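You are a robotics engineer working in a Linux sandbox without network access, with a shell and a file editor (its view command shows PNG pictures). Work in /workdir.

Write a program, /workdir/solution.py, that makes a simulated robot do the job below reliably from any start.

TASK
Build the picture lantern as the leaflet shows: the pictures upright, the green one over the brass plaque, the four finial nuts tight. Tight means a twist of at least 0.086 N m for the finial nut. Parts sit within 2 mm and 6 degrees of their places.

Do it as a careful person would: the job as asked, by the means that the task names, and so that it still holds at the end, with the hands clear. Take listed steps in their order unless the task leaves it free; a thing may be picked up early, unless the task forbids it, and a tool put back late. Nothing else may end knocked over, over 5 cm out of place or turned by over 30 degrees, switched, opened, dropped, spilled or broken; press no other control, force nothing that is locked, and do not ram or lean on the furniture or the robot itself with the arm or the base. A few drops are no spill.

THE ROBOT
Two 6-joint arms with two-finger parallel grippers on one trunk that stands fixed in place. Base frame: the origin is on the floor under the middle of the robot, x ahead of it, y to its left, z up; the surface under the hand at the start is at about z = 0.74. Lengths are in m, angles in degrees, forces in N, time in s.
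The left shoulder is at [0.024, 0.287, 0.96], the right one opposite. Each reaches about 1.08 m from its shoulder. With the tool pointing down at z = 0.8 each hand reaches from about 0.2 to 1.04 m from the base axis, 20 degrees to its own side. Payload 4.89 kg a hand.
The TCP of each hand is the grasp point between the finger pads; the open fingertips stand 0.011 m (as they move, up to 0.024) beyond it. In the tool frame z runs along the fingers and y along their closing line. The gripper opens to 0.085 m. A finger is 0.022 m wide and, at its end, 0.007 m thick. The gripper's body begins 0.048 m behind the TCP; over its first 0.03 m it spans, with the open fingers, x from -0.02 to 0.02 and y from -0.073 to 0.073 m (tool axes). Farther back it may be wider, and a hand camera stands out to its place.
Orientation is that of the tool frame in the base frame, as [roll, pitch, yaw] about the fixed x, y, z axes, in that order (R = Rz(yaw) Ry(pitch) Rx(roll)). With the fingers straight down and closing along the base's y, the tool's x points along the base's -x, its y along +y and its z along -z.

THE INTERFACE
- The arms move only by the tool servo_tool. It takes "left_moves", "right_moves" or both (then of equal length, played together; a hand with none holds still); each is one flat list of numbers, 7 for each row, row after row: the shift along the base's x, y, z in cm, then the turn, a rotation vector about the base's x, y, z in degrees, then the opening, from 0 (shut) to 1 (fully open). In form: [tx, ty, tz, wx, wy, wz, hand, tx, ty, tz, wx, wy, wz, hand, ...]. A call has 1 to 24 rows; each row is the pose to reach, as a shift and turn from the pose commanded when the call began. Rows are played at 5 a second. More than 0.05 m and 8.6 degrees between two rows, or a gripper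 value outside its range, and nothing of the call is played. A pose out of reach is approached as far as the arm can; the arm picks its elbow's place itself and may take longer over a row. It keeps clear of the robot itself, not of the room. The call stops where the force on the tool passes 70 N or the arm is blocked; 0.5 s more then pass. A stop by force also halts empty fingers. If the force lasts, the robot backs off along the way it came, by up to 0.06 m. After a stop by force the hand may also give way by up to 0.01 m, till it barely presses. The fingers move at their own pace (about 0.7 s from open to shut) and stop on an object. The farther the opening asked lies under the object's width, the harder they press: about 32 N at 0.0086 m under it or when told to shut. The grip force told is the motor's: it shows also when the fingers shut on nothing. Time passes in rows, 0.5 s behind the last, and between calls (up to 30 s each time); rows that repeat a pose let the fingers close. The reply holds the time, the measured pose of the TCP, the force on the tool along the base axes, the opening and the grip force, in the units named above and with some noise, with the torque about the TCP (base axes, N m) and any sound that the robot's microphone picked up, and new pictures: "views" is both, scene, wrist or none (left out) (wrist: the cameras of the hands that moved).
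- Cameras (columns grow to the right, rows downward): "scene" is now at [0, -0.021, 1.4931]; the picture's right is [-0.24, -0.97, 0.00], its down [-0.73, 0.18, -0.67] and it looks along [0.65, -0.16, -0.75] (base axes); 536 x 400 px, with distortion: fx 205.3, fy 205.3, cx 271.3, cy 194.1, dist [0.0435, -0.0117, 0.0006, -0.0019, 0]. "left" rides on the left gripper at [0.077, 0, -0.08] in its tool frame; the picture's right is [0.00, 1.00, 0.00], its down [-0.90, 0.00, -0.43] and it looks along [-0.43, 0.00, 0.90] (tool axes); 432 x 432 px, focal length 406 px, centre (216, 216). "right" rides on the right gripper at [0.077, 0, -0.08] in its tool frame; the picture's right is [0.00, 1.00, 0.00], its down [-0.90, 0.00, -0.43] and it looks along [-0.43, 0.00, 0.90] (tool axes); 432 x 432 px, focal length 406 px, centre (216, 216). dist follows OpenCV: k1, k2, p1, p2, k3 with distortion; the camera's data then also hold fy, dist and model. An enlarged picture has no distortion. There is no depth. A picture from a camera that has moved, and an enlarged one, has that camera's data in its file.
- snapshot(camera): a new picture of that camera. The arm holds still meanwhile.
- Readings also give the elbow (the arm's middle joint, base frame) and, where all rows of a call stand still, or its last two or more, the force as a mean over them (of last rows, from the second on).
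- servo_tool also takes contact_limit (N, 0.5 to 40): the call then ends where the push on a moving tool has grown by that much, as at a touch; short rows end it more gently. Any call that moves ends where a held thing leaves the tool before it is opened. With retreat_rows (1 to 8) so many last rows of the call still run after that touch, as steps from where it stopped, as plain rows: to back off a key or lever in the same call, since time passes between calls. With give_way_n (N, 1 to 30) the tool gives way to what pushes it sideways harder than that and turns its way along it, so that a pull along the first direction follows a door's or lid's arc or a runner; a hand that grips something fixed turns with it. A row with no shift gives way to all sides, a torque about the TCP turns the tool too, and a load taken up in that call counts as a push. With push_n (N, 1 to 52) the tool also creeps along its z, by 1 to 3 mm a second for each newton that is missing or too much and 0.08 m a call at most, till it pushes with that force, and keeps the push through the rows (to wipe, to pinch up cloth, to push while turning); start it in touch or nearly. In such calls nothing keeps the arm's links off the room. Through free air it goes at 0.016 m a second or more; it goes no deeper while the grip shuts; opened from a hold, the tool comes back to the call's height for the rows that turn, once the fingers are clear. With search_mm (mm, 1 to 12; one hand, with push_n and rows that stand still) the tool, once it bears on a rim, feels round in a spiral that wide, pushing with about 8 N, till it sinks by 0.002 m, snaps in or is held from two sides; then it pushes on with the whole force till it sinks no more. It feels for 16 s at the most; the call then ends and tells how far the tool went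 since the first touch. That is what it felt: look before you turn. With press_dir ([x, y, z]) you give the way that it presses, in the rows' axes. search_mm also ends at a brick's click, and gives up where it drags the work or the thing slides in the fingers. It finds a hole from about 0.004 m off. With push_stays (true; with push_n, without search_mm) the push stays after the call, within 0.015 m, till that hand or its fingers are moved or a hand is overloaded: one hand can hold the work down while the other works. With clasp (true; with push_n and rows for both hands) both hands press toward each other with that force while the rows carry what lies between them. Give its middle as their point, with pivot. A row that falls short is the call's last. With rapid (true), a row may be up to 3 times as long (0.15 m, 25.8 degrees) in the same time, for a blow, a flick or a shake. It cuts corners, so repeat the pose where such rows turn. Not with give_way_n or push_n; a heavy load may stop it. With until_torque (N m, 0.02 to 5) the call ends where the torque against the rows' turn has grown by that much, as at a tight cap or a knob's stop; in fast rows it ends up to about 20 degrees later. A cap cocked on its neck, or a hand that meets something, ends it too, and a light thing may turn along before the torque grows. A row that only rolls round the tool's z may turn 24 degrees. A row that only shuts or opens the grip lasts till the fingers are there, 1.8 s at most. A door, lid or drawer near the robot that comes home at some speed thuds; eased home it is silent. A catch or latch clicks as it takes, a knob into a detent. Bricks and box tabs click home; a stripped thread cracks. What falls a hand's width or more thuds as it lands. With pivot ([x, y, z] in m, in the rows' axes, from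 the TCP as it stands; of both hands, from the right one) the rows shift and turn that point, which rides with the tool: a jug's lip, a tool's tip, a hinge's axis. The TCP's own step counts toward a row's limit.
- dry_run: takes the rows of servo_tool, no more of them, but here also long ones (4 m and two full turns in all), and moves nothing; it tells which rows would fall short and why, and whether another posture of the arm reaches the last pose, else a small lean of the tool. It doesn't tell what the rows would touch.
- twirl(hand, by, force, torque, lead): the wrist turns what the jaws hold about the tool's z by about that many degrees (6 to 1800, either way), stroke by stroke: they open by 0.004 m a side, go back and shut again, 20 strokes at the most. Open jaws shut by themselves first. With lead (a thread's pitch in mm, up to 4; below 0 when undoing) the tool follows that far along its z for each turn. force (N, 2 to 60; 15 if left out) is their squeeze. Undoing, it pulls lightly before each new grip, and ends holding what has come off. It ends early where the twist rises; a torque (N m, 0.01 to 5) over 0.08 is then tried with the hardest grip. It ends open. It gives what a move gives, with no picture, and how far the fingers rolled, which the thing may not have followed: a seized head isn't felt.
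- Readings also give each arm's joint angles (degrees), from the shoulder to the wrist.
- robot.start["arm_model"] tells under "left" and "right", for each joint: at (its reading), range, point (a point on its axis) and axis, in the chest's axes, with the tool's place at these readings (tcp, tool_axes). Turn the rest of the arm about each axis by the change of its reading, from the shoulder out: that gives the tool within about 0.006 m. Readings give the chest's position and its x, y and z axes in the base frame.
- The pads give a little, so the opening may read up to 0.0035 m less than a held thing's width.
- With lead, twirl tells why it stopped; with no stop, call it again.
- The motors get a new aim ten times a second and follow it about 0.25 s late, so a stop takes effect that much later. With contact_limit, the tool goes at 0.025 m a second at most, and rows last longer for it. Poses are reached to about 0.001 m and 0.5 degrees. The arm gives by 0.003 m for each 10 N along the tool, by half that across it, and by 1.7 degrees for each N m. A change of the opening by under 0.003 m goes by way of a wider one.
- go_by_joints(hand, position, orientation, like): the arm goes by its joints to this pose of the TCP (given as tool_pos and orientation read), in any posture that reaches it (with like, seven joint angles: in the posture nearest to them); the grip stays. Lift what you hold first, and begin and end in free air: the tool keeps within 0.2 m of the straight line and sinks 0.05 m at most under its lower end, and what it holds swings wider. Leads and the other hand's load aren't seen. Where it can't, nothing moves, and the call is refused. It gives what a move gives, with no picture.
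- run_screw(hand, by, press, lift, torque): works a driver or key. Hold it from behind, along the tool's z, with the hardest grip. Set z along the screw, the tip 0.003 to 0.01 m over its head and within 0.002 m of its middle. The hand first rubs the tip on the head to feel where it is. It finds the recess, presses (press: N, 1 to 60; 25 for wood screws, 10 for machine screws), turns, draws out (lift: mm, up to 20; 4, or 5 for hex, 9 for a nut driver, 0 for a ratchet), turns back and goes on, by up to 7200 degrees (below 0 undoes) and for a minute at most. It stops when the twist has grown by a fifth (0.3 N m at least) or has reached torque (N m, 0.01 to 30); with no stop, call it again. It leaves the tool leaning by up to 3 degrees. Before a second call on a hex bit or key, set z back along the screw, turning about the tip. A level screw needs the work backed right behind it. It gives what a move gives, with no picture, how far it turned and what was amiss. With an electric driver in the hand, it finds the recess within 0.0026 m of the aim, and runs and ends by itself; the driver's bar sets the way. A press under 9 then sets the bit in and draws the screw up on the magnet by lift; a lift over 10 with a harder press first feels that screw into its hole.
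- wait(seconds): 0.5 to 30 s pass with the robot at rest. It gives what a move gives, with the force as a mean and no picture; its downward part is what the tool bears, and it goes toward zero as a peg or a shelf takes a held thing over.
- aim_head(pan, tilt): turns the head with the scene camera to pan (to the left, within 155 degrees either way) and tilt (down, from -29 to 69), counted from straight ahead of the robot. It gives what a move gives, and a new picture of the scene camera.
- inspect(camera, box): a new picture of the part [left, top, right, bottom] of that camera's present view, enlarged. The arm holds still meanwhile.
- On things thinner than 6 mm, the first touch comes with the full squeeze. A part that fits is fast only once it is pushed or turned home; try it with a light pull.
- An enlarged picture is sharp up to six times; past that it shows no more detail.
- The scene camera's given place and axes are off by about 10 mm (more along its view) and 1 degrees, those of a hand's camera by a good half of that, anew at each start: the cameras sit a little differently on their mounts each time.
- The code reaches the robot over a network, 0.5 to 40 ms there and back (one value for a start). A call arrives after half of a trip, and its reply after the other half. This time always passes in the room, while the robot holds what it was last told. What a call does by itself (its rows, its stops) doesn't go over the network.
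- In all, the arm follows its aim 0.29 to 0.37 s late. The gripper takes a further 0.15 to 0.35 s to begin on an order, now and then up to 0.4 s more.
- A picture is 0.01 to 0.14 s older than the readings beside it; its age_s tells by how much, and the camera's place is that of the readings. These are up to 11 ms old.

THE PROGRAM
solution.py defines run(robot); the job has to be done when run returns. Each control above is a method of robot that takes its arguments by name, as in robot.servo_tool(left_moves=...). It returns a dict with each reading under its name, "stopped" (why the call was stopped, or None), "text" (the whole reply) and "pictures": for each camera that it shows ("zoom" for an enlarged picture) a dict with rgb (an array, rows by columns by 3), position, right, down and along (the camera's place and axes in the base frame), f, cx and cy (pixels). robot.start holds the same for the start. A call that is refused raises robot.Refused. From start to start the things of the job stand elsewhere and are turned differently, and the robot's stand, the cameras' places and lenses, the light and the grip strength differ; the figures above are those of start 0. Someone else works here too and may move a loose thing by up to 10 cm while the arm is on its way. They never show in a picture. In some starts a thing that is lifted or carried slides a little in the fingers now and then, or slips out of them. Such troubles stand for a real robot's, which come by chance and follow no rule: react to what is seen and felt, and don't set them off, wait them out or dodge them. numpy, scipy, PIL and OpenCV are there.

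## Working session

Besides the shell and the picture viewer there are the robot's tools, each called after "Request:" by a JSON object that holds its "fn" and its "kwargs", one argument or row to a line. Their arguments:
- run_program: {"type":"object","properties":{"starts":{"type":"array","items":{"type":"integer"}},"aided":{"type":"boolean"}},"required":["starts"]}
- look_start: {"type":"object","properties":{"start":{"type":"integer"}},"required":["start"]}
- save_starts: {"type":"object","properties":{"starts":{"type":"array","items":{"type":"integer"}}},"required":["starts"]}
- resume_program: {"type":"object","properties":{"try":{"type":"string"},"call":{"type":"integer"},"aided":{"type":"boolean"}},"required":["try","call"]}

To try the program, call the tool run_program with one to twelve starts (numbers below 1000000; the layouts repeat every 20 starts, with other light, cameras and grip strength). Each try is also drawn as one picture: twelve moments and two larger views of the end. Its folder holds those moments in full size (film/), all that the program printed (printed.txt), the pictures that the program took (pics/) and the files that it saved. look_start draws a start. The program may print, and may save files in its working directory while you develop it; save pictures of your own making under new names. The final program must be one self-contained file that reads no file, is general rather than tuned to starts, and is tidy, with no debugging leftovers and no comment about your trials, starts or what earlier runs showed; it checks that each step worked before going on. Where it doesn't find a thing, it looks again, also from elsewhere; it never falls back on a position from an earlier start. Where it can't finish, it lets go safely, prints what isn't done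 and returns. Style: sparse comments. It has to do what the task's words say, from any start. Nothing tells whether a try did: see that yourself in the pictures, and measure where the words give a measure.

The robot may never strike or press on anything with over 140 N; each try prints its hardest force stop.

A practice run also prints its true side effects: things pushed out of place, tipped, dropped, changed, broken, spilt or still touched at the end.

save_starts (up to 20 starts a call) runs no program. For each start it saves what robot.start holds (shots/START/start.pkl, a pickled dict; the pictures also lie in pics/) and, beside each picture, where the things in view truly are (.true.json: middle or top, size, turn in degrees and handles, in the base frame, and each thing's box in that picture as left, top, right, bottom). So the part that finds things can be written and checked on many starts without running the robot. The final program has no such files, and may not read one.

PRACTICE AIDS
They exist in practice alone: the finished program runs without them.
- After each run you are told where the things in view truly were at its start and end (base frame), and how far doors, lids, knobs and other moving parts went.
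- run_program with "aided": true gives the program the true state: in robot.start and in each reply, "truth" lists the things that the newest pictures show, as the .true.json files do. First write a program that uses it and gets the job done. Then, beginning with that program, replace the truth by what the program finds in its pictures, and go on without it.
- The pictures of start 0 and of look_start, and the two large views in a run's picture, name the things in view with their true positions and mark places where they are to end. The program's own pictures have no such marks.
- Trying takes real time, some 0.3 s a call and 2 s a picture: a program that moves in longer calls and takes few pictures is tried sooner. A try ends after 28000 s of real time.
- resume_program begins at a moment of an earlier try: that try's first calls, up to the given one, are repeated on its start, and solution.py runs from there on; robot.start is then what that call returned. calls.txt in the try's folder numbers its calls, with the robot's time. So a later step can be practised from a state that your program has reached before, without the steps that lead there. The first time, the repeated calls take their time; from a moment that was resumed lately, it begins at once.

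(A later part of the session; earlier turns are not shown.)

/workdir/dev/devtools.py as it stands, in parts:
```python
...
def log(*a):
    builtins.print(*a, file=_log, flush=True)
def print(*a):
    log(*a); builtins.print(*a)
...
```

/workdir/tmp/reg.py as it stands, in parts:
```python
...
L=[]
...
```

```bash
cd /workdir && sed -n 331,630p dev/p5_job.py; cat dev/devtools.py dev/build.py dev/lib.py
```

```text
    def plans(self, part, goal, places, leans):
        """The ways to take the part to one of the places."""
        kind = KINDS[part.kind]
        obstacles = self.obstacles(part)
        source = standing(part.T[:3, 3], yaw_of(part.T)) if tilt_of(part.T) < 10 else part.T
        for yaw, lean in product(range(0, 360, kind.period or 15), leans):
            hold = pointing((0, 0, (kind.grip - 15) * MM), yaw, lean) @ shift(z=-0.015)
            grasp = source @ hold
            room = self.room(grasp, kind.width + 14, obstacles) if abs(heading(grasp)) < WRIST_RANGE else 0
            if room < 0.001:
                continue
            for place, spin in product(places, range(0, 360, kind.period or 90)):
                seat = place @ turn('z', spin - (0 if kind.period else yaw))
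                home = self.base @ seat @ hold
                high = [shift(z=self.cruising_height() - T[2, 3]) @ T @ hold for T in (source, self.base @ seat)]
                spares = [min(map(arm.spare_reach, high)) for arm in self.arms]
                snug = min(room, 2 * self.room(home, kind.width + 10, obstacles)) if max(spares) > -0.005 else 0
                for arm, spare in zip(self.arms, spares):
                    cost = (max(0, 0.012 - snug) * 500 + max(0, 0.025 - spare) * 300 + abs(lean) / 10
                            + (abs(heading(grasp)) + 2 * abs(heading(home))) / 200
                            + max(0, arm.side * (self.base - part.T)[1, 3]) * 8)
                    if snug > 0.001 and spare > -0.005:
                        yield Plan(cost, arm, part, goal, hold, seat)

    def free_places(self, part):
        """Roomy places on the table that both hands reach, in the base's frame."""
        spots = np.array(list(product(np.arange(0.40, 0.63, 0.02), np.arange(-0.26, 0.27, 0.02))))
        merit = np.minimum(cdist(spots, self.obstacles(part)[:, :2]).min(1), 0.13) - 0.1 * cdist(spots, [part.T[:2, 3]])[:, 0]
        places = []
        for _ in range(3):
            places.append(spots[np.argmax(merit)])
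            merit[cdist(spots, places[-1:])[:, 0] < 0.08] = -1
        return [inv(self.base) @ shift(x, y, self.table) for x, y in places]

    def choose(self, goals):
        """The cheapest plan for the goal that is hardest to serve, or else for moving a part to where it can be taken."""
        def cheapest(plans):
            return min(plans, key=lambda plan: plan.cost, default=None)

        parts = [thing for thing in self.things if str(thing) == str(goals[0])]
        leans = (0, 14) if goals[0].kind in ('post', 'panel') else (0,)
        best = [cheapest(plan for part in parts for plan in self.plans(part, goal, [goal.T], leans)) for goal in goals]
        if any(best) or goals[0].kind == 'panel':
            return max(filter(None, best), key=lambda plan: plan.cost, default=None)
        return cheapest(plan for part in parts for plan in self.plans(part, None, self.free_places(part), (0, 14, -14, 28, -28)))

    # ------------------------------------------------------------ fetching a part

    def spot(self, arm, part, slack):
        """The part's pose as the hand's own camera sees it."""
        view = arm.look(around(part.shape, part.T, slack * MM + 0.004))
        lean = {'panel': (2.5, 0), 'post': (1, 1)}.get(part.kind, (0, 0))
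        free = freedom(slack, slack, 0.2, *lean, slack * 0.6 * bool(KINDS[part.kind].period))
        others = self.surroundings(part) + [(self.lantern(), self.base)] + hand_of(arm)
        fit = search([view], part.shape, part.T, free, others)
        share = Survey([view], self.table, others).share(part.shape, fit.T, part.colour)
        keep('spot ' + part.kind, view, items=[(part.kind, fit.T)], others=others)
        log('   spot', part, fmt(inv(part.T) @ fit.T), round(fit.score, 2), fit.count, 'share', round(share, 2))
        if fit.score < 0.35:
            raise Lost(part)
        return fit.T

    def holds(self, arm, part):
        return 0.5 < arm.width / MM / KINDS[part.kind].width and arm.width / MM < KINDS[part.kind].width + 3

    def fetch(self, plan):
        """Takes the part up; gives its pose in the tool's frame."""
        arm, part, kind = plan.arm, plan.part, KINDS[plan.part.kind]
        self.watch(arm.other, self.base @ plan.seat @ plan.hold)
        arm.opening = (kind.width + 14) * MM
        top = part.shape.corners[:, 2].max()
        self.travel(arm, shift(z=max(0.07, 0.13 - kind.grip * MM)) @ part.T @ plan.hold)
        part.T = self.spot(arm, part, 7)
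        grasp = part.T @ plan.hold
        above = shift(z=top + 0.03 - kind.grip * MM) @ grasp
        if not self.travel(arm, above, contact_limit=6):
            raise Lost(part)
        self.settle(arm, above, np.zeros(3), 0.0006)
        if not arm.play(path(arm.aim, grasp, 0.005, ease=False) + [grasp], contact_limit=6, give_way_n=8):
            raise Lost(part)
        self.spot(arm, part, 1.5)
        arm.grip(0)
        log('   gripped', arm.width, arm.force, fmt(inv(grasp) @ arm.tool))
        held = inv(arm.tool) @ part.T
        self.things.remove(part)
        if self.holds(arm, part):
            self.rise(arm, 0.03)
        if not self.holds(arm, part):
            raise Lost(part)
        return held

    def carry(self, arm, part, held, place):
        """Brings the part over that place, at cruising height."""
        hover = shift(z=self.cruising_height() - place[2, 3]) @ place @ inv(held)
        self.travel(arm, hover, KINDS[part.kind].grip * MM)
        if not self.holds(arm, part):
            raise Lost(part)

    def let_go(self, arm, part):
        arm.grip(max(arm.width, KINDS[part.kind].width * MM) + 0.01)
        self.rise(arm, 0.03)

    def set_down(self, arm, part, held, place):
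        self.carry(arm, part, held, place)
        floor = (place @ inv(held))[2, 3]
        if self.lower(arm, floor + 0.012, 0.004):
            self.lower(arm, floor - 0.008, 0.001)
        part.T = standing((*(arm.tool @ held)[:2, 3], place[2, 3]), yaw_of(arm.tool @ held))
        self.things.append(part)
        self.let_go(arm, part)

    # ------------------------------------------------------------ fitting a part

    def sight_lantern(self, arm, views, hiding):
        """The base's pose for the arm's own view; the other view is shifted to agree with it."""
        lantern = self.lantern()
        fits = []
        for view in views:
            others = hiding + hand_of(arm, view.arm is not arm)
            fit = search([view], lantern, self.base, freedom(4, 4, 0.5, 0.1, 0.1, 2), others)
            built = [(goal.shape, fit.T @ goal.T) for goal in self.built]
            fine = refine([view], SHAPES['base'], fit.T, freedom(0.3, 0.3, 0.2, 0.03, 0.03, 0.3), others + built)
            fits.append(Fit(fine.T, fit.score, fit.count))
            log('   base by', view.arm.name, fmt(inv(self.base) @ fit.T), round(fit.score, 2), fit.count, 'fine', fmt(inv(fit.T) @ fine.T), round(fine.score, 2), fine.count)
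        own, other = (fit.score > 0.4 and fit.count > 60 for fit in fits)
        if not (own or other):
            return None
        base = fits[0 if own else 1].T
        if own and other:
            views[1].reported = base @ inv(fits[1].T) @ views[1].reported
        self.base = standing((*base[:2, 3], self.table), yaw_of(base))
        return base

    def sight(self, arm, part, held):
        """The poses of the base and of the part in the hand, from both hands' cameras."""
        T = arm.tool @ held
        points = np.vstack([around(SHAPES['base'], self.base, 0.004), around(part.shape, T, 0.004)])
        views = [arm.look(points), arm.other.look(points)]
        T = views[0].tool @ held
        base = self.sight_lantern(arm, views, [(part.shape, T)])
        if base is None:
            return None, held
        others = [(self.lantern(), base)] + hand_of(arm)
        spin = 8 if part.kind == 'roof' else 1.5
        for free in (freedom(2.5, 0.7, 3, 1, 4, spin), freedom(10, 0.7, 12, 1, 18, spin)):
            fit = search(views, part.shape, T, free, others, frame=views[0].tool @ shift(z=0.012))
            log('   held change', fmt(inv(T) @ fit.T), round(fit.score, 2), fit.count)
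            if fit.score > 0.55:
                break
        for view in views: keep('sight ' + part.kind, view, items=[(part.kind, fit.T), ('base', base)], others=others)  #dbg
        return base, (inv(views[0].tool) @ fit.T if fit.score > 0.4 else held)

    def follow_lantern(self, arm, hiding):
        """Finds the lantern again without emptying that hand."""
        self.travel(arm, shift(z=0.05) @ arm.aim)
        views = [arm.look(), arm.other.look()]
        for stop in TOURS[0] + TOURS[1]:
            if self.find_lantern(Survey(views, self.table, [(shape, arm.tool @ held) for shape, held in hiding])):
                return
            if not arm.other.crowds(self.overlook(arm.other, *stop)):
                self.station(arm.other, stop)
                views.append(arm.other.look())
        raise Trouble('the base was not found again')

    def wiggle(self, arm):
        square = [(1, 0), (1, 1), (0, 1), (-1, 1), (-1, 0), (-1, -1), (0, -1), (1, -1), (1, 0), (0, 0), (0, 0)]
        arm.play([shift(x * MM, y * MM) @ arm.aim for x, y in square], push_n=2, press_dir=[0, 0, -1])
        arm.aim = arm.tool

    def insert(self, arm, part, held, seat):
        """Lowers the part to its seat; gives how far above that it stays."""
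        kind = KINDS[part.kind]
        home = seat @ inv(held)
        floor, lift = home[2, 3], self.table + kind.entry * MM - seat[2, 3]
        start = shift(z=lift + 0.005) @ home
        if arm.aim[2, 3] > start[2, 3] + 0.03 and not arm.go(shift(z=0.005) @ start, contact_limit=6):
            return arm.tool[2, 3] - floor
        self.settle(arm, start, held[:3, 3], kind.aim * MM, seat[:3, 1] if part.kind == 'panel' else None)
        for _ in range(4):
            for height, step in ((lift - 0.005, 0.001), (0.009, 0.003), (-0.006, 0.001)):
                if not self.lower(arm, floor + height, step):
                    break
            stuck = arm.tool[2, 3] - floor
            log('   touch', fmt(inv(seat) @ arm.tool @ held), arm.force)
            if part.kind == 'nut' or stuck < (-0.004 if part.kind == 'post' else 0.001) or not self.holds(arm, part):
                break
            self.wiggle(arm)
            log('   wiggled', fmt(inv(seat) @ arm.tool @ held), arm.force)
            if arm.tool[2, 3] - floor > stuck - 0.0008 or arm.tool[2, 3] - floor < 0.001:
                break
        return arm.tool[2, 3] - floor

    def fit_in(self, plan, held):
        """Brings the part to its seat, and keeps hold of it."""
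        arm, part, kind = plan.arm, plan.part, KINDS[plan.part.kind]
        least, most = (0.001, 0.0078) if part.kind == 'nut' else (-0.004, 0.003)
        for _ in range(6):
            self.carry(arm, part, held, self.base @ plan.seat)
            self.watch(arm.other, self.base @ plan.seat @ plan.hold)
            base, held = self.sight(arm, part, held)
            if base is None:
                self.follow_lantern(arm, [(part.shape, held)])
                continue
            seat = plan.seat
            if not kind.period:
                seat = seat @ turn('z', yaw_of(arm.tool @ held) - yaw_of(base @ seat))
            high = self.insert(arm, part, held, base @ seat)
            if not self.holds(arm, part):
                raise Lost(part)
            if least < high < most:
                return
            log('!! not seated', high)
            self.rise(arm, max(0.005, self.table + kind.entry * MM + 0.005 - (arm.tool @ held)[2, 3]))
        self.set_down(arm, part, held, part.T)
        raise Lost(part)

    def screw(self, arm):
        """Turns the nut until the twist is reached; False if it never is."""
        for _ in range(5):
            arm.call('twirl', hand=arm.name, by=1800, force=15, torque=NUT_TORQUE, lead=THREAD_PITCH)
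            arm.aim, arm.opening = arm.tool, arm.width
            log('   twirl', fmt(inv(self.base) @ arm.tool), arm.force, arm.torque, self.robot.last['time_s'])
            if arm.stopped:
                break
        return 'torque asked' in (arm.stopped or '')

    def check(self, arm, goal):
        """The part's pose in the frame of its seat, if it is seen near there."""
        for more in (0, 35, -35):
            self.face(arm, apply(self.base, (0, 0, 0.09)), 0.3, heading(arm.aim) + more, 15)
            points = np.vstack([around(SHAPES['base'], self.base, 0.004), around(goal.shape, self.base @ goal.T, 0.01)])
            views = [arm.look(points), arm.other.look(points)]
            base = self.sight_lantern(arm, views, [(goal.shape, self.base @ goal.T)])
            if base is None:
                self.follow_lantern(arm, [])
                continue
            others = [(self.lantern(), base)] + hand_of(arm)
            fit = search(views, goal.shape, base @ goal.T @ shift(z=0.002), freedom(1.5, 1.5, 4, 1, 1, 2), others)
            for view in views: keep('check ' + goal.kind, view, items=[(goal.kind, fit.T)], others=others)  #dbg
            log('   placed', fmt(inv(base @ goal.T) @ fit.T), round(fit.score, 2), fit.count)
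            if fit.score > 0.45:
                return inv(base @ goal.T) @ fit.T
        return None

    def carry_out(self, plan):
        arm, part, goal = plan.arm, plan.part, plan.goal
        held = self.fetch(plan)
        if goal is None:
            return self.set_down(arm, part, held, self.base @ plan.seat)
        self.fit_in(plan, held)
        tight = part.kind != 'nut' or self.screw(arm)
        self.let_go(arm, part)
        error = self.check(arm, goal)
        if error is None:
            raise Lost(part)
        if tight and np.linalg.norm(error[:3, 3]) < 0.0018:
            self.built.append(goal)
        elif part.kind == 'nut':
            raise Trouble('a nut does not screw down')
        else:
            log('!! sits badly')
            self.things.append(Thing(part.kind, part.colour, self.base @ goal.T @ error))

    def build(self):
        self.get_ready()
        save(self, 'ready')  #dbg
        for step in STEPS:
            for _ in range(3 * len(step) + 5):
                goals = [goal for goal in step if goal not in self.built]
                if not goals:
                    break
                plan = self.choose(goals)
                try:
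                    if plan is None:
                        raise Lost(goals[0])
                    log('PLAN', plan.part, 'RELAY' * (plan.goal is None), plan.arm.name, 'cost %.2f' % plan.cost, 'headings %.0f %.0f' % (heading(plan.part.T @ plan.hold), heading(self.base @ plan.seat @ plan.hold)), 'lean %.0f' % (180 - tilt_of(plan.hold)), 'call', self.robot.n, self.robot.last['time_s'])
                    self.carry_out(plan)
                    save(self, 'built%d' % len(self.built))  #dbg
                except Lost as lost:
                    log('!! LOST', lost, 'call', self.robot.n); report_truth(self)
                    if plan:
                        self.let_go(plan.arm, plan.part)
                    self.look_for(goals[0])
            if any(goal not in self.built for goal in step):
                raise Trouble(f'the {step[0]} could not be put in its place')


def run(robot):
    robot = Spy(robot)  #dbg
    job = Job(robot)
    resume(job)  #dbg
    try:
        job.build()
    except (Trouble, robot.Refused) as trouble:
        print(f'Stopped: {trouble}.')
    job.withdraw()
    report_truth(job)  #dbg
    if job.wanted():
        print('Not done:', ', '.join(map(str, job.wanted())))


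import pickle, base64, builtins, time, re
np.set_printoptions(precision=3, suppress=True, linewidth=200)
_log = open('log.txt', 'w')
def log(*a):
    builtins.print(*a, file=_log, flush=True)
def print(*a):
    log(*a); builtins.print(*a)
class Spy:
    """Counts calls and keeps the truth."""
    def __init__(self, robot, n=0):
        self._r = robot; self.start = robot.start; self.Refused = robot.Refused; self.n = n; self.last = robot.start
        self.truth = robot.start.get('truth'); self.verbose = False
    def __getattr__(self, name):
        f = getattr(self._r, name)
        def g(**k):
            self.n += 1
            try: r = f(**k)
            except self.Refused as e:
                log('!! REFUSED', self.n, name, e); raise
            if 'time_s' in r: self.last = r
            if r.get('truth'): self.truth = r['truth']
            extra = r.get('text', '').split('head pan')[-1].split('\n')[1:]
            extra = [e for e in extra if e.strip() and 'joints allow' not in e and 'truth' not in e[:8]]
            if extra and name not in ('inspect', 'snapshot'): log('   [%d] %s: %s' % (self.n, name, ' | '.join(extra).replace('the force on the tool changed by as much as was asked; the commanded pose now lies on the row\'s line, as far along as the tool got', 'touch')[:600]))
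            return r
        return g
TRUE = {'lantern base':'base','battery tea light':'light','diffuser tube':'tube','corner post':'post','lantern roof':'roof','finial nut':'nut','peg board':'board','panel rack':'rack','summer panel':'yellow panel','winter panel':'blue panel','spring panel':'green panel','autumn panel':'orange panel'}
def true_pose(t):
    T = standing((t['centre'][0], t['centre'][1], t['foot_top_z'][0]), t['yaw'])
    return T @ shift(y=0.001) if t['name'] == 'lantern base' else T
_views = open('views.pkl', 'wb')
def keep(tag, view, **k):
    k['others'] = [(o.solids, T) for o, T in k.get('others', ())]
    pickle.dump(dict(tag=tag, rgb=view.rgb.astype(np.uint8), f=view.f, centre=view.centre, reported=view.reported, mount=view.mount, tool=view.tool, arm=view.arm.name, width=view.arm.width, n=view.arm.robot.n, **k), _views); _views.flush()
def fmt(T):
    return '%s mm %s deg' % (np.round(T[:3, 3] * 1000, 2), np.round(Rotation.from_matrix(T[:3, :3]).as_euler('xyz', degrees=True), 2))
def report_stock(job):
    log('STOCK', len(job.things), 'base', fmt(job.base), '; '.join('%s %.2f %s%s' % (t, getattr(t, 'score', 0), np.round(t.T[:2, 3], 3), ' tilt %.0f' % tilt_of(t.T) if tilt_of(t.T) > 5 else '') for t in job.things))
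def report_truth(job):
    if job.robot.start.get('truth') is None: return
    job.robot.snapshot(camera='scene')
    log('TRUTH', '; '.join('%s %s y%.0f t%.0f' % (TRUE.get(t['name'], t['name']), t['centre'], t['yaw'], t['tilt']) for t in job.robot.truth))
GOALS = [g for step in STEPS for g in step]
def save(job, tag):
    pickle.dump(dict(n=job.robot.n, base=job.base, table=job.table, mounts=[a.mount for a in job.arms], openings=[a.opening for a in job.arms],
                     built=[GOALS.index(g) for g in job.built], things=[(t.kind, t.colour, t.T, getattr(t, 'score', 0)) for t in job.things]), open('state_%s.pkl' % tag, 'wb'))
    log('== saved', tag, 'at call', job.robot.n, 'time', job.robot.last['time_s'])
def resume(job):
    if STATE is None: return
    s = pickle.loads(base64.b64decode(STATE))
    job.robot.n, job.base, job.table, job.built = s['n'], s['base'], s['table'], [GOALS[i] for i in s['built']]
    for a, m, o in zip(job.arms, s['mounts'], s['openings']): a.mount, a.opening = m, o
    job.things = []
    for kind, colour, T, score in s['things']: job.things.append(Thing(kind, colour, T)); job.things[-1].score = score
    job.get_ready = lambda: None
import sys,glob,base64,re
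# usage: build.py final | build.py dev [experiment.py] [state.pkl]
src=''.join(open(f).read() for f in sorted(glob.glob('/workdir/dev/p[0-9]_*.py')))
if sys.argv[1]=='final':
    src=''.join(l for l in src.splitlines(True) if '#dbg' not in l and not re.match(r'\s*(log|keep)\(',l))
else:
    src+=open('/workdir/dev/devtools.py').read()
    state=[a for a in sys.argv[2:] if a.endswith('.pkl')]
    src+='\nSTATE=%r\n'%(base64.b64encode(open(state[0],'rb').read()) if state else None)
    for a in sys.argv[2:]:
        if a.endswith('.py'): src+=open(a).read()
compile(src,'solution.py','exec')
open('/workdir/solution.py','w').write(src)
print(len(src.splitlines()),'lines')
import glob,pickle,sys,time
for _f in sorted(glob.glob('/workdir/dev/p[0-9]_*.py')): exec(compile(open(_f).read(),_f,'exec'))
np.set_printoptions(precision=3,suppress=True,linewidth=170)
def overlay(view,items,scale=2,reach=0,others=()):
    im=cv2.resize(view.rgb.astype(np.uint8),None,fx=scale,fy=scale,interpolation=cv2.INTER_CUBIC)
    for sh,T in items:
        P,px,n=visible_edges(view,sh,T,others)
        for p in px: cv2.circle(im,tuple(np.round(((p+0.5)*scale-0.5)*16).astype(int)),12,(0,255,0),-1,cv2.LINE_AA,4)
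    return im
def tile(ims,out='/workdir/tmp/a.png',cols=2):
    h=max(i.shape[0] for i in ims);w=max(i.shape[1] for i in ims)
    I=[np.pad(i,((0,h-i.shape[0]),(0,w-i.shape[1]),(0,0))) for i in ims]
    while len(I)%cols: I.append(I[0]*0)
    cv2.imwrite(out,np.vstack([np.hstack(I[i:i+cols]) for i in range(0,len(I),cols)])[:,:,::-1])
def load_views(path):
    out=[]
    f=open(path,'rb'); D=[]
    while True:
        try: d=pickle.load(f)
        except EOFError: break
        D+=d if isinstance(d,list) else [d]
    for d in D:
        v=View(dict(rgb=d['rgb'],f=d['f'],cx=d['centre'][0]+.5,cy=d['centre'][1]+.5,right=d['reported'][:3,0],down=d['reported'][:3,1],along=d['reported'][:3,2],position=d['reported'][:3,3]),d['mount'])
        v.tool=d['tool']; v.d=d; v.tag=d['tag']; out.append(v)
        v.others=[]
        for so,T in d.get('others',()):
            sh=Shape(); sh.solids=so; v.others.append((sh,T))
        v.items=[(SHAPES[k],T) for k,T in d.get('items',())]
    return out
def fmt(T):
    return '%s mm %s deg' % (np.round(T[:3, 3] * 1000, 2), np.round(Rotation.from_matrix(T[:3, :3]).as_euler('xyz', degrees=True), 2))

def show(V,cols=4,scale=1,marks=True):
    ims=[]
    for v in V:
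        im=overlay(v,v.items if marks else [],scale,others=v.others); cv2.putText(im,v.tag,(5,15),0,0.5,(255,255,0),1); ims.append(im)
    tile(ims,cols=cols)
def last(): return sorted(glob.glob('/workdir/runs/*'))[-1]
```

View /workdir/start0/pics/000_scene.png

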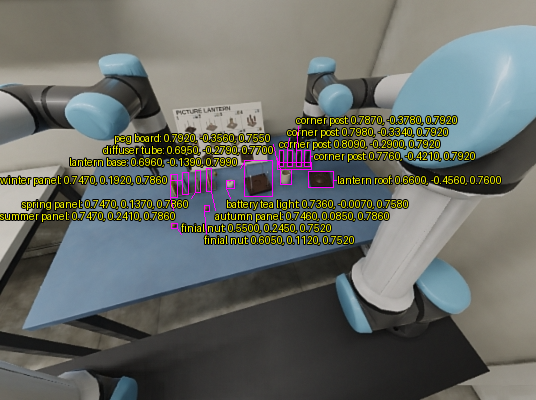

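```bash
cd /workdir && ls runs | tail -30; ls runs/020_start111; cat tmp/layouts.txt | head -30; cat tmp/reg.py; free -m; nproc
```

```text
014_start9
015_start9
016_start9
017_start100
017_start101
017_start102
017_start103
017_start104
017_start105
017_start106
017_start107
017_start108
017_start109
018_start102
018_start103
018_start104
018_start109
019_start104
020_start110
020_start111
020_start112
020_start113
020_start114
020_start115
020_start116
020_start117
020_start118
020_start119
020_start121
020_start124
calls.txt
film
film.png
log.txt
pics
printed.txt
solution.py
state_built1.pkl
state_built10.pkl
state_built11.pkl
state_built12.pkl
state_built13.pkl
state_built14.pkl
state_built15.pkl
state_built2.pkl
state_built3.pkl
state_built4.pkl
state_built5.pkl
state_built6.pkl
state_built7.pkl
state_built8.pkl
state_built9.pkl
state_ready.pkl
views.pkl
== 0 [0.5399, 0.1506, 1.0396] [0.6054, -0.3319, 0.9898] [-13.7, 48.3]
    lantern base [0.696, -0.139, 0.799] [0.112, 0.114, 0.119] 6.0 0 [0.74, 0.859]
    battery tea light [0.736, -0.007, 0.758] [0.038, 0.038, 0.036] 159.0 0 [0.74, 0.776]
    diffuser tube [0.695, -0.279, 0.77] [0.046, 0.046, 0.06] -143.0 0 [0.74, 0.8]
    corner post [0.809, -0.29, 0.792] [0.018, 0.018, 0.088] -104.0 0 [0.748, 0.836]
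    corner post [0.798, -0.334, 0.792] [0.018, 0.018, 0.088] -104.0 0 [0.748, 0.836]
    corner post [0.787, -0.378, 0.792] [0.018, 0.018, 0.088] -104.0 0 [0.748, 0.836]
    corner post [0.776, -0.421, 0.792] [0.018, 0.018, 0.088] -104.0 0 [0.748, 0.836]
    spring panel [0.747, 0.137, 0.786] [0.069, 0.004, 0.083] 0.0 2 [0.745, 0.828]
    summer panel [0.747, 0.241, 0.786] [0.069, 0.004, 0.083] 0.0 2 [0.745, 0.828]
    autumn panel [0.746, 0.085, 0.786] [0.069, 0.004, 0.083] 0.0 2 [0.745, 0.828]
    winter panel [0.747, 0.192, 0.786] [0.069, 0.004, 0.083] 0.0 2 [0.745, 0.828]
    lantern roof [0.66, -0.456, 0.76] [0.108, 0.108, 0.04] 75.0 0 [0.74, 0.78]
    finial nut [0.823, 0.057, 0.752] [0.018, 0.018, 0.025] 150.0 0 [0.74, 0.765]
    finial nut [0.55, 0.245, 0.752] [0.018, 0.018, 0.025] 144.0 0 [0.74, 0.765]
    finial nut [0.605, 0.112, 0.752] [0.018, 0.018, 0.025] 136.0 0 [0.74, 0.765]
    peg board [0.792, -0.356, 0.755] [0.18, 0.05, 0.03] -104.0 0 [0.74, 0.77]
== 1 [0.546, 0.1271, 1.0059] [0.6883, -0.3786, 1.0446] [-7.6, 50.7]
    lantern base [0.501, 0.025, 0.799] [0.112, 0.114, 0.119] 18.0 0 [0.74, 0.859]
    battery tea light [0.514, -0.212, 0.758] [0.038, 0.038, 0.036] -57.0 0 [0.74, 0.776]
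    diffuser tube [0.667, -0.215, 0.77] [0.046, 0.046, 0.06] -124.0 0 [0.74, 0.8]
    corner post [0.727, -0.298, 0.792] [0.018, 0.018, 0.088] -80.0 0 [0.748, 0.836]
    corner post [0.735, -0.342, 0.792] [0.018, 0.018, 0.088] -80.0 0 [0.748, 0.836]
    corner post [0.743, -0.386, 0.792] [0.018, 0.018, 0.088] -80.0 0 [0.748, 0.836]
    corner post [0.751, -0.431, 0.792] [0.018, 0.018, 0.088] -80.0 0 [0.748, 0.836]
    spring panel [0.558, 0.204, 0.786] [0.069, 0.004, 0.083] 7.0 2 [0.745, 0.828]
    summer panel [0.545, 0.307, 0.786] [0.069, 0.004, 0.083] 7.0 2 [0.745, 0.828]
    autumn panel [0.565, 0.152, 0.786] [0.069, 0.004, 0.083] 7.0 2 [0.745, 0.828]
    winter panel [0.551, 0.258, 0.786] [0.069, 0.004, 0.083] 7.0 2 [0.745, 0.828]
    lantern roof [0.599, -0.396, 0.76] [0.108, 0.108, 0.04] -13.0 0 [0.74, 0.78]
exec(open('/workdir/dev/lib.py').read())
import re,resource
def log(*a): pass
def report_stock(j): pass
class R: start=pickle.load(open('shots/0/start.pkl','rb'))
N={'lantern base':'base','battery tea light':'light','diffuser tube':'tube','corner post':'post','lantern roof':'roof','finial nut':'nut','peg board':'board','panel rack':'rack','summer panel':'yellow panel','winter panel':'blue panel','spring panel':'green panel','autumn panel':'orange panel'}
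L=[]
for line in open('tmp/layouts.txt'):
    if line.startswith('=='): L.append([]); continue
    m=re.match(r'\s+(.*?) \[(.*?)\] \[.*?\] (\S+)',line); L[-1].append((N.get(m[1],m[1]),np.array(eval(m[2]))[:2]))
M=pickle.load(open('tmp/survey_mounts.pkl','rb'))
def mounts(r,s):
    if r.startswith('017'): return M[s][0]
    out={}
    for line in open('runs/%s/log.txt'%r):
        m=re.match(r'mount (\w+) \[(.*?)\] mm \[(.*?)\]',line)
        if m: out[m[1]]=pose(np.array(m[2].split(),float)/1000,Rotation.from_euler('xyz',np.array(m[3].split(),float),degrees=True).as_matrix())
    return [out['left'],out['right']]
for r in sys.argv[1:]:
    r,_,span=r.partition(':'); s=int(r.split('start')[1]); job=Job(R); W=[v for v in load_views('runs/%s/views.pkl'%r) if r.startswith('017') or v.tag=='survey']
    W=W[slice(*map(int,span.split('-')))] if span else W[:8]
    for a,m in zip(job.arms,mounts(r,s)): a.mount=m
    for i,v in enumerate(W): v.arm=job.arms[i//4 if r.startswith('017') else v.d['arm']=='right']; v.fingers=finger_shape(85)
    t0=time.time(); job.take_stock(W); line=[]
    for t in job.things:
        e=min([np.linalg.norm(t.T[:2,3]-p)*1000 for n,p in L[s%20] if n==str(t)]+[999])
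        if 2.5<e<999 or t.score<0.5: line.append('%s %.2f(%.0f)'%(t,t.score,e))
    print(r,len(job.things),'%.0fs'%(time.time()-t0),[round(a.side_room,2) for a in job.arms],' '.join(line),flush=True)
print('peak MB',resource.getrusage(0).ru_maxrss/1024)
               total        used        free      shared  buff/cache   available
Mem:            3987         425        3013          13         807        3561
Swap:              0           0           0
2
```

```bash
cd /workdir && python3 - <<'E'
import glob,re
import numpy as np
for r in sorted(glob.glob('runs/020_*')):
    cur=None; out=[]
    for l in open(r+'/log.txt'):
        if l.startswith('PLAN'): cur=l.split(' cost')[0][5:]
        m=re.match(r'\s+held change \[(.*?)\] mm \[(.*?)\] deg (\S+)',l)
        if m:
            a=np.array(m[1].split(),float); b=np.array(m[2].split(),float)
            if np.abs(a).max()>1.2 or np.abs(b[:2]).max()>1.2 or float(m[3])<0.55: out.append('%s %s %s %s'%(cur,a,b,m[3]))
    print(r); print('\n'.join('    '+o for o in out))
E
grep -n -B12 -A12 'LOST' runs/020_start110/log.txt | cut -c1-260 | head -80
```

```text
runs/020_start110
    orange panel  left [ 0.01  0.28 -2.67] [ 0.05  0.09 -0.03] 0.77
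    nut  left [ 0.28 -0.22  0.2 ] [-1.38 -0.33  0.08] 0.77
    nut  left [-0.32 -0.58 -0.3 ] [-3.    0.8  -0.02] 0.81
runs/020_start111
    orange panel  left [-1.64 -1.07  0.73] [-0.52  1.23 -0.11] 0.83
    yellow panel  left [ 0.27 -1.16 -2.65] [-0.34  0.19  0.14] 0.74
    green panel  left [-0.84 -0.63  1.62] [-0.15  0.99  0.12] 0.8
    nut  left [ 0.54 -0.11 -0.5 ] [-1.55 -1.52  0.22] 0.74
    nut  left [ 0.14  0.45 -1.18] [-2.1   0.79  0.25] 0.64
runs/020_start112

runs/020_start113
    post  right [ 0.08  0.51 -2.96] [ 0.68  0.09 -0.74] 0.84
runs/020_start114

runs/020_start115
    orange panel  left [-0.45 -0.46  1.28] [ 0.02 -0.22 -0.13] 0.84
    yellow panel  left [-0.29 -0.38  1.22] [-0.23 -0.01  0.18] 0.84
    nut  left [-0.15 -0.2   0.26] [-0.58 -1.99 -0.02] 0.76
    nut  left [-0.19 -0.05 -0.12] [2.22 1.27 0.09] 0.74
    nut  left [ 0.24  0.17 -0.57] [-1.89 -0.97  0.01] 0.75
runs/020_start116

runs/020_start117

runs/020_start118

runs/020_start119

runs/020_start121

runs/020_start124
    nut  left [ 0.19 -0.09 -0.44] [-0.69 -2.24 -0.06] 0.77
    nut  left [-0.18  0.07 -0.8 ] [1.24 2.35 0.15] 0.76
33-   touch [-0.12 -0.11 -0.06] mm [ 0.02  0.06 -0.1 ] deg [ 0.5 -0.6  2. ]
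34-   base by right [-0.22 -0.3   0.15] mm [-0.01  0.02  0.01] deg 0.86 795 fine [-0.   -0.    0.01] mm [-0.  0.  0.] deg 0.86 796
35-   base by left [ 0.09 -0.2   0.35] mm [0.03 0.05 0.02] deg 0.82 734 fine [-0.03 -0.01  0.03] mm [0. 0. 0.] deg 0.82 734
36-   placed [0.03 0.36 0.08] mm [ 0.32  0.03 -0.66] deg 0.64 207
37-== saved built1 at call 71 time 159.5
38-PLAN tube  left cost 0.16 headings -2 15 lean 0 call 71 159.5
39-   spot tube [ 0.03  0.05 -0.26] mm [ 0.  0. -0.] deg 0.76 458 share 0.77
40-   settle [0.37] miss [-0.371 -0.046 -0.222] angle 0.16
41-   spot tube [ 0.19 -0.01  0.1 ] mm [ 0.  0. -0.] deg 0.55 512 share 0.83
42-   gripped 0.0459 [-0.03 -0.02  0.02] [-0.47  0.06 -0.12] mm [-0.    0.1  -0.12] deg
43-   [81] servo_tool: heard: thud | stopped in row 10 (left hand): the held thing left the tool; the commanded pose is now the measured one
44-!! travel left stopped in row 10 (left hand): the held thing left the tool; the commanded pose is now the measured one [-10.49   2.64  -0.22] mm [-0.   -0.2   1.28] deg to [696.67  -6.51 932.8 ] mm [ 180.     -0.1  -164.72] deg call 81
45:!! LOST tube call 81
46-TRUTH base [0.695, -0.007, 0.799] y-75 t0; light [0.696, -0.007, 0.774] y-11 t0; tube [0.805, 0.076, 0.77] y-121 t0; post [0.819, -0.134, 0.792] y-71 t0; post [0.834, -0.176, 0.792] y-71 t0; post [0.849, -0.218, 0.792] y-71 t0; post [0.864, -0.261, 0.792] y
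47-find lantern [0.12, 0.77, 0.11, 0.25, 0.77]
48-STOCK 17 base [696.51  -6.84 739.68] mm [  0.     0.   -74.89] deg leaflet 0.68 [1.072 0.117]; roof 0.76 [ 0.555 -0.19 ]; rack 0.55 [0.719 0.272]; yellow panel 0.71 [0.734 0.348]; blue panel 0.59 [0.725 0.297]; green panel 0.75 [0.716 0.247]; orange panel 0
49-PLAN tube  left cost 0.17 headings 4 15 lean 0 call 104 262.7
50-   spot tube [-0.63  0.03 -0.19] mm [-0. -0. -0.] deg 0.78 459 share 0.8
51-   settle [0.72, 0.41] miss [-0.293 -0.286 -0.31 ] angle 0.14
52-   spot tube [ 0.39 -0.08 -0.3 ] mm [-0. -0. -0.] deg 0.58 508 share 0.83
53-   gripped 0.0456 [-0.09  0.1   0.02] [-0.3   0.07 -0.21] mm [-0.1  -0.1  -0.02] deg
54-   base by left [-0.   -0.31 -0.19] mm [ 0.02 -0.02  0.03] deg 0.74 484 fine [-0.   -0.01 -0.05] mm [ 0. -0. -0.] deg 0.81 376
55-   base by right [ 0.04  0.29 -0.08] mm [ 0.02 -0.04 -0.  ] deg 0.86 590 fine [-0.01  0.01 -0.02] mm [ 0. -0.  0.] deg 0.89 528
56-   held change [ 0.2  -0.12 -0.08] mm [-0.15 -0.09 -0.84] deg 0.68 403
57-   settle [0.47] miss [-0.045 -0.469 -0.433] angle 0.11
```

```bash
cd /workdir && grep -E 'STOCK' runs/020_start110/log.txt | grep -o 'tube [0-9.]* \[[^]]*\]'; sed -n 76,84p runs/020_start110/calls.txt | cut -c1-400; cat runs/020_start110/printed.txt | tail -5; sed -n '/^== 10/,/^== 11/p' tmp/layouts.txt
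```

```text
tube 0.76 [0.825 0.067]
tube 0.76 [0.805 0.076]
76 174.2 s go_by_joints
77 176.8 s servo_tool
78 177.0 s inspect
79 180.2 s servo_tool
80 182.3 s servo_tool
81 214.7 s servo_tool
82 215.2 s snapshot
83 217.5 s servo_tool
84 219.7 s servo_tool
Stopped: a nut does not screw down.
Not done: nut, nut, nut
== 10 [0.628, 0.2812, 1.0526] [0.5686, -0.2402, 1.0434] [7.9, 41.9]
    lantern base [0.695, -0.007, 0.799] [0.112, 0.114, 0.119] -75.0 0 [0.74, 0.859]
    battery tea light [0.741, -0.319, 0.758] [0.038, 0.038, 0.036] -29.0 0 [0.74, 0.776]
    diffuser tube [0.825, 0.067, 0.77] [0.046, 0.046, 0.06] -95.0 0 [0.74, 0.8]
    corner post [0.819, -0.134, 0.792] [0.018, 0.018, 0.088] -71.0 0 [0.748, 0.836]
    corner post [0.834, -0.176, 0.792] [0.018, 0.018, 0.088] -71.0 0 [0.748, 0.836]
    corner post [0.849, -0.218, 0.792] [0.018, 0.018, 0.088] -71.0 0 [0.748, 0.836]
    corner post [0.864, -0.261, 0.792] [0.018, 0.018, 0.088] -71.0 0 [0.748, 0.836]
    spring panel [0.715, 0.245, 0.786] [0.069, 0.004, 0.083] -10.0 2 [0.745, 0.828]
    summer panel [0.734, 0.347, 0.786] [0.069, 0.004, 0.083] -10.0 2 [0.745, 0.828]
    autumn panel [0.706, 0.193, 0.786] [0.069, 0.004, 0.083] -10.0 2 [0.745, 0.828]
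    winter panel [0.725, 0.298, 0.786] [0.069, 0.004, 0.083] -10.0 2 [0.745, 0.828]
    lantern roof [0.555, -0.19, 0.76] [0.108, 0.108, 0.04] 26.0 0 [0.74, 0.78]
    finial nut [0.735, 0.104, 0.752] [0.018, 0.018, 0.025] -135.0 0 [0.74, 0.765]
    finial nut [0.797, 0.123, 0.752] [0.018, 0.018, 0.025] -80.0 0 [0.74, 0.765]
    finial nut [0.545, 0.221, 0.752] [0.018, 0.018, 0.025] 79.0 0 [0.74, 0.765]
    finial nut [0.619, 0.203, 0.752] [0.018, 0.018, 0.025] 52.0 0 [0.74, 0.765]
== 11 [0.5954, 0.2878, 1.0546] [0.6307, -0.2776, 1.0897] [-3.2, 51.8]
```

```bash
cd /workdir && grep -c LOST runs/020_*/log.txt; grep -h -B4 'LOST' runs/020_*/log.txt | cut -c1-200 | grep -E 'LOST|spot|gripped'
```

```text
runs/020_start110/log.txt:1
runs/020_start111/log.txt:1
runs/020_start112/log.txt:1
runs/020_start113/log.txt:0
runs/020_start114/log.txt:0
runs/020_start115/log.txt:0
runs/020_start116/log.txt:1
runs/020_start117/log.txt:1
runs/020_start118/log.txt:0
runs/020_start119/log.txt:1
runs/020_start121/log.txt:0
runs/020_start124/log.txt:1
   spot tube [ 0.19 -0.01  0.1 ] mm [ 0.  0. -0.] deg 0.55 512 share 0.83
   gripped 0.0459 [-0.03 -0.02  0.02] [-0.47  0.06 -0.12] mm [-0.    0.1  -0.12] deg
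!! LOST tube call 81
   spot tube [-1.65  0.46 -0.37] mm [ 0. -0.  0.] deg 0.82 454 share 0.7
   spot tube [-0.92  1.72  0.03] mm [-0. -0.  0.] deg 0.05 498 share 0.02
!! LOST tube call 81
   spot nut [-0.09  0.01  0.08] mm [ 0.  0. -0.] deg 0.65 164 share 0.76
   spot nut [ 0. -0.  0.] mm [-0.  0. -0.] deg 0.0 212 share 0.0
!! LOST nut call 377
!! LOST tube call 74
   spot light [-0.48 -0.19  0.01] mm [-0. -0.  0.] deg 0.75 438 share 0.74
   spot light [1.26 1.64 0.01] mm [-0.  0.  0.] deg 0.01 452 share 0.0
!! LOST light call 57
!! LOST blue panel call 214
   spot nut [-0.64  0.38  0.09] mm [ 0.  0. -0.] deg 0.67 149 share 0.76
   spot nut [ 0. -0.  0.] mm [0. 0. 0.] deg 0.0 215 share 0.0
!! LOST nut call 336
```

```bash
cd /workdir && python3 - <<'E'
import glob
for r in sorted(glob.glob('runs/020_*')):
    try: L=[l.split() for l in open(r+'/calls.txt') if l[0].isdigit()]
    except Exception as e: print(r,e); continue
    t=[float(l[1]) for l in L]
    print(r,[(L[i][0],L[i][3],round(t[i]-t[i-1])) for i in range(1,len(L)) if t[i]-t[i-1]>14 and L[i][3]!='twirl'])
E
sed -n 54,70p runs/020_start110/calls.txt; head -3 runs/020_start110/calls.txt
```

```text
runs/020_start110 [('64', 'go_by_joints', 19), ('81', 'servo_tool', 32)]
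runs/020_start111 [('47', 'inspect', 17), ('64', 'go_by_joints', 31), ('65', 'servo_tool', 32)]
runs/020_start112 [('26', 'inspect', 16), ('48', 'servo_tool', 33)]
runs/020_start113 [('27', 'servo_tool', 29), ('43', 'inspect', 30), ('44', 'servo_tool', 34), ('51', 'servo_tool', 16)]
runs/020_start114 [('50', 'servo_tool', 30), ('51', 'servo_tool', 15)]
runs/020_start115 [('62', 'inspect', 22), ('79', 'servo_tool', 32)]
runs/020_start116 [('50', 'servo_tool', 26), ('59', 'servo_tool', 32), ('120', 'servo_tool', 18)]
runs/020_start117 [('27', 'servo_tool', 29), ('42', 'servo_tool', 33), ('51', 'servo_tool', 16)]
runs/020_start118 [('47', 'inspect', 17)]
runs/020_start119 [('27', 'servo_tool', 29), ('42', 'servo_tool', 33), ('51', 'servo_tool', 15), ('260', 'servo_tool', 16)]
runs/020_start121 []
runs/020_start124 [('61', 'inspect', 25), ('71', 'servo_tool', 33)]
54 107.9 s servo_tool
55 109.1 s go_by_joints
56 111.8 s servo_tool
57 112.1 s inspect
58 115.0 s servo_tool
59 117.0 s servo_tool
60 121.2 s servo_tool
61 121.6 s inspect
62 121.9 s inspect
63 128.2 s servo_tool
64 147.3 s go_by_joints
65 150.5 s servo_tool
66 152.2 s servo_tool
67 154.1 s servo_tool
68 156.3 s servo_tool
69 159.5 s servo_tool
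70 159.7 s inspect
1 3.7 s servo_tool
2 7.0 s servo_tool
3 9.3 s servo_tool
```

```bash
cd /workdir && python3 - <<'E'
import glob,re
import numpy as np
for r in sorted(glob.glob('runs/01[789]_*')+glob.glob('runs/020_*')):
    cur=None; out=[]
    try: f=open(r+'/log.txt')
    except: continue
    for l in f:
        if l.startswith('PLAN'): cur=l.split(' cost')[0][5:]
        m=re.match(r'\s+touch \[(.*?)\] mm \[(.*?)\] deg',l)
        if m:
            a=np.array(m[1].split(),float); b=np.array(m[2].split(),float)
            if abs(a[2])>0.9 and not cur.startswith('nut'): out.append('%s touch %s'%(cur,a))
        m=re.match(r'\s+held change \[(.*?)\] mm \[(.*?)\] deg (\S+)',l)
        if m and r<'runs/020':
            a=np.array(m[1].split(),float); b=np.array(m[2].split(),float)
            if np.abs(a).max()>1.5: out.append('%s held %s %s %s'%(cur,a,b,m[3]))
    print(r, sum(l.startswith('PLAN') for l in open(r+'/log.txt'))); print('\n'.join('    '+o for o in out))
E
```

```text
runs/017_start100 0

runs/017_start101 0

runs/017_start102 0

runs/017_start103 0

runs/017_start104 0

runs/017_start105 0

runs/017_start106 0

runs/017_start107 0

runs/017_start108 0

runs/017_start109 0

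runs/018_start102 15
    post right touch [0.06 0.33 1.99]
    post right touch [ 0.01 -0.33  2.29]
    nut left held [ 0.58  1.89 -2.7 ] [-2.13 -0.31  0.1 ] 0.63
runs/018_start103 0

runs/018_start104 0

runs/018_start109 15
    post right touch [-0.2   0.18  1.9 ]
    post right touch [-0.54  0.33  2.09]
    post right touch [-0.18 -0.2   2.82]
    orange panel left touch [-0.33 -0.16  1.22]
    yellow panel left touch [0.24 0.63 1.54]
    nut left held [-0.8  -0.83 -1.7 ] [ 0.65 -0.47 -0.02] 0.86
runs/019_start104 0

runs/020_start110 14
    post  right touch [0.3  0.24 2.14]
    post  right touch [-0.29 -0.15  2.59]
    orange panel  left touch [-0.29 -0.12  1.57]
    green panel  left touch [-0.46 -0.09  0.93]
runs/020_start111 16
    post  right touch [-0.09  0.34  1.2 ]
    post  right touch [0.22 0.02 2.46]
    orange panel  left touch [-0.31  0.17 81.54]
    orange panel  left touch [-0.67  0.18  2.14]
    green panel  left touch [ 0.68  0.63 81.79]
runs/020_start112 16
    light  right touch [0.17 0.12 3.06]
    orange panel  left touch [-0.41 -0.43  1.68]
runs/020_start113 4

runs/020_start114 0

runs/020_start115 15
    post  right touch [-0.01 -0.09  2.06]
    orange panel  left touch [-0.35 -0.16  1.73]
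    yellow panel  left touch [ 0.18 -0.21  1.25]
runs/020_start116 1
    light  right touch [0.12 0.12 2.75]
runs/020_start117 16
    post  right touch [-0.03 -0.13  1.81]
    post  right touch [ 0.06 -0.12  2.64]
    post  right touch [-0.35 -0.17  2.91]
runs/020_start118 0

runs/020_start119 6
    post  right touch [-0.62  0.43  0.94]
    post  right touch [ 0.13 -0.85  3.38]
runs/020_start121 0

runs/020_start124 16
    post  right touch [-0.09  0.15  2.25]
    post  right touch [-0.37 -0.08  2.05]
    blue panel  left touch [0.17 0.58 0.98]
    orange panel  left touch [-0.22  0.08  1.16]
```

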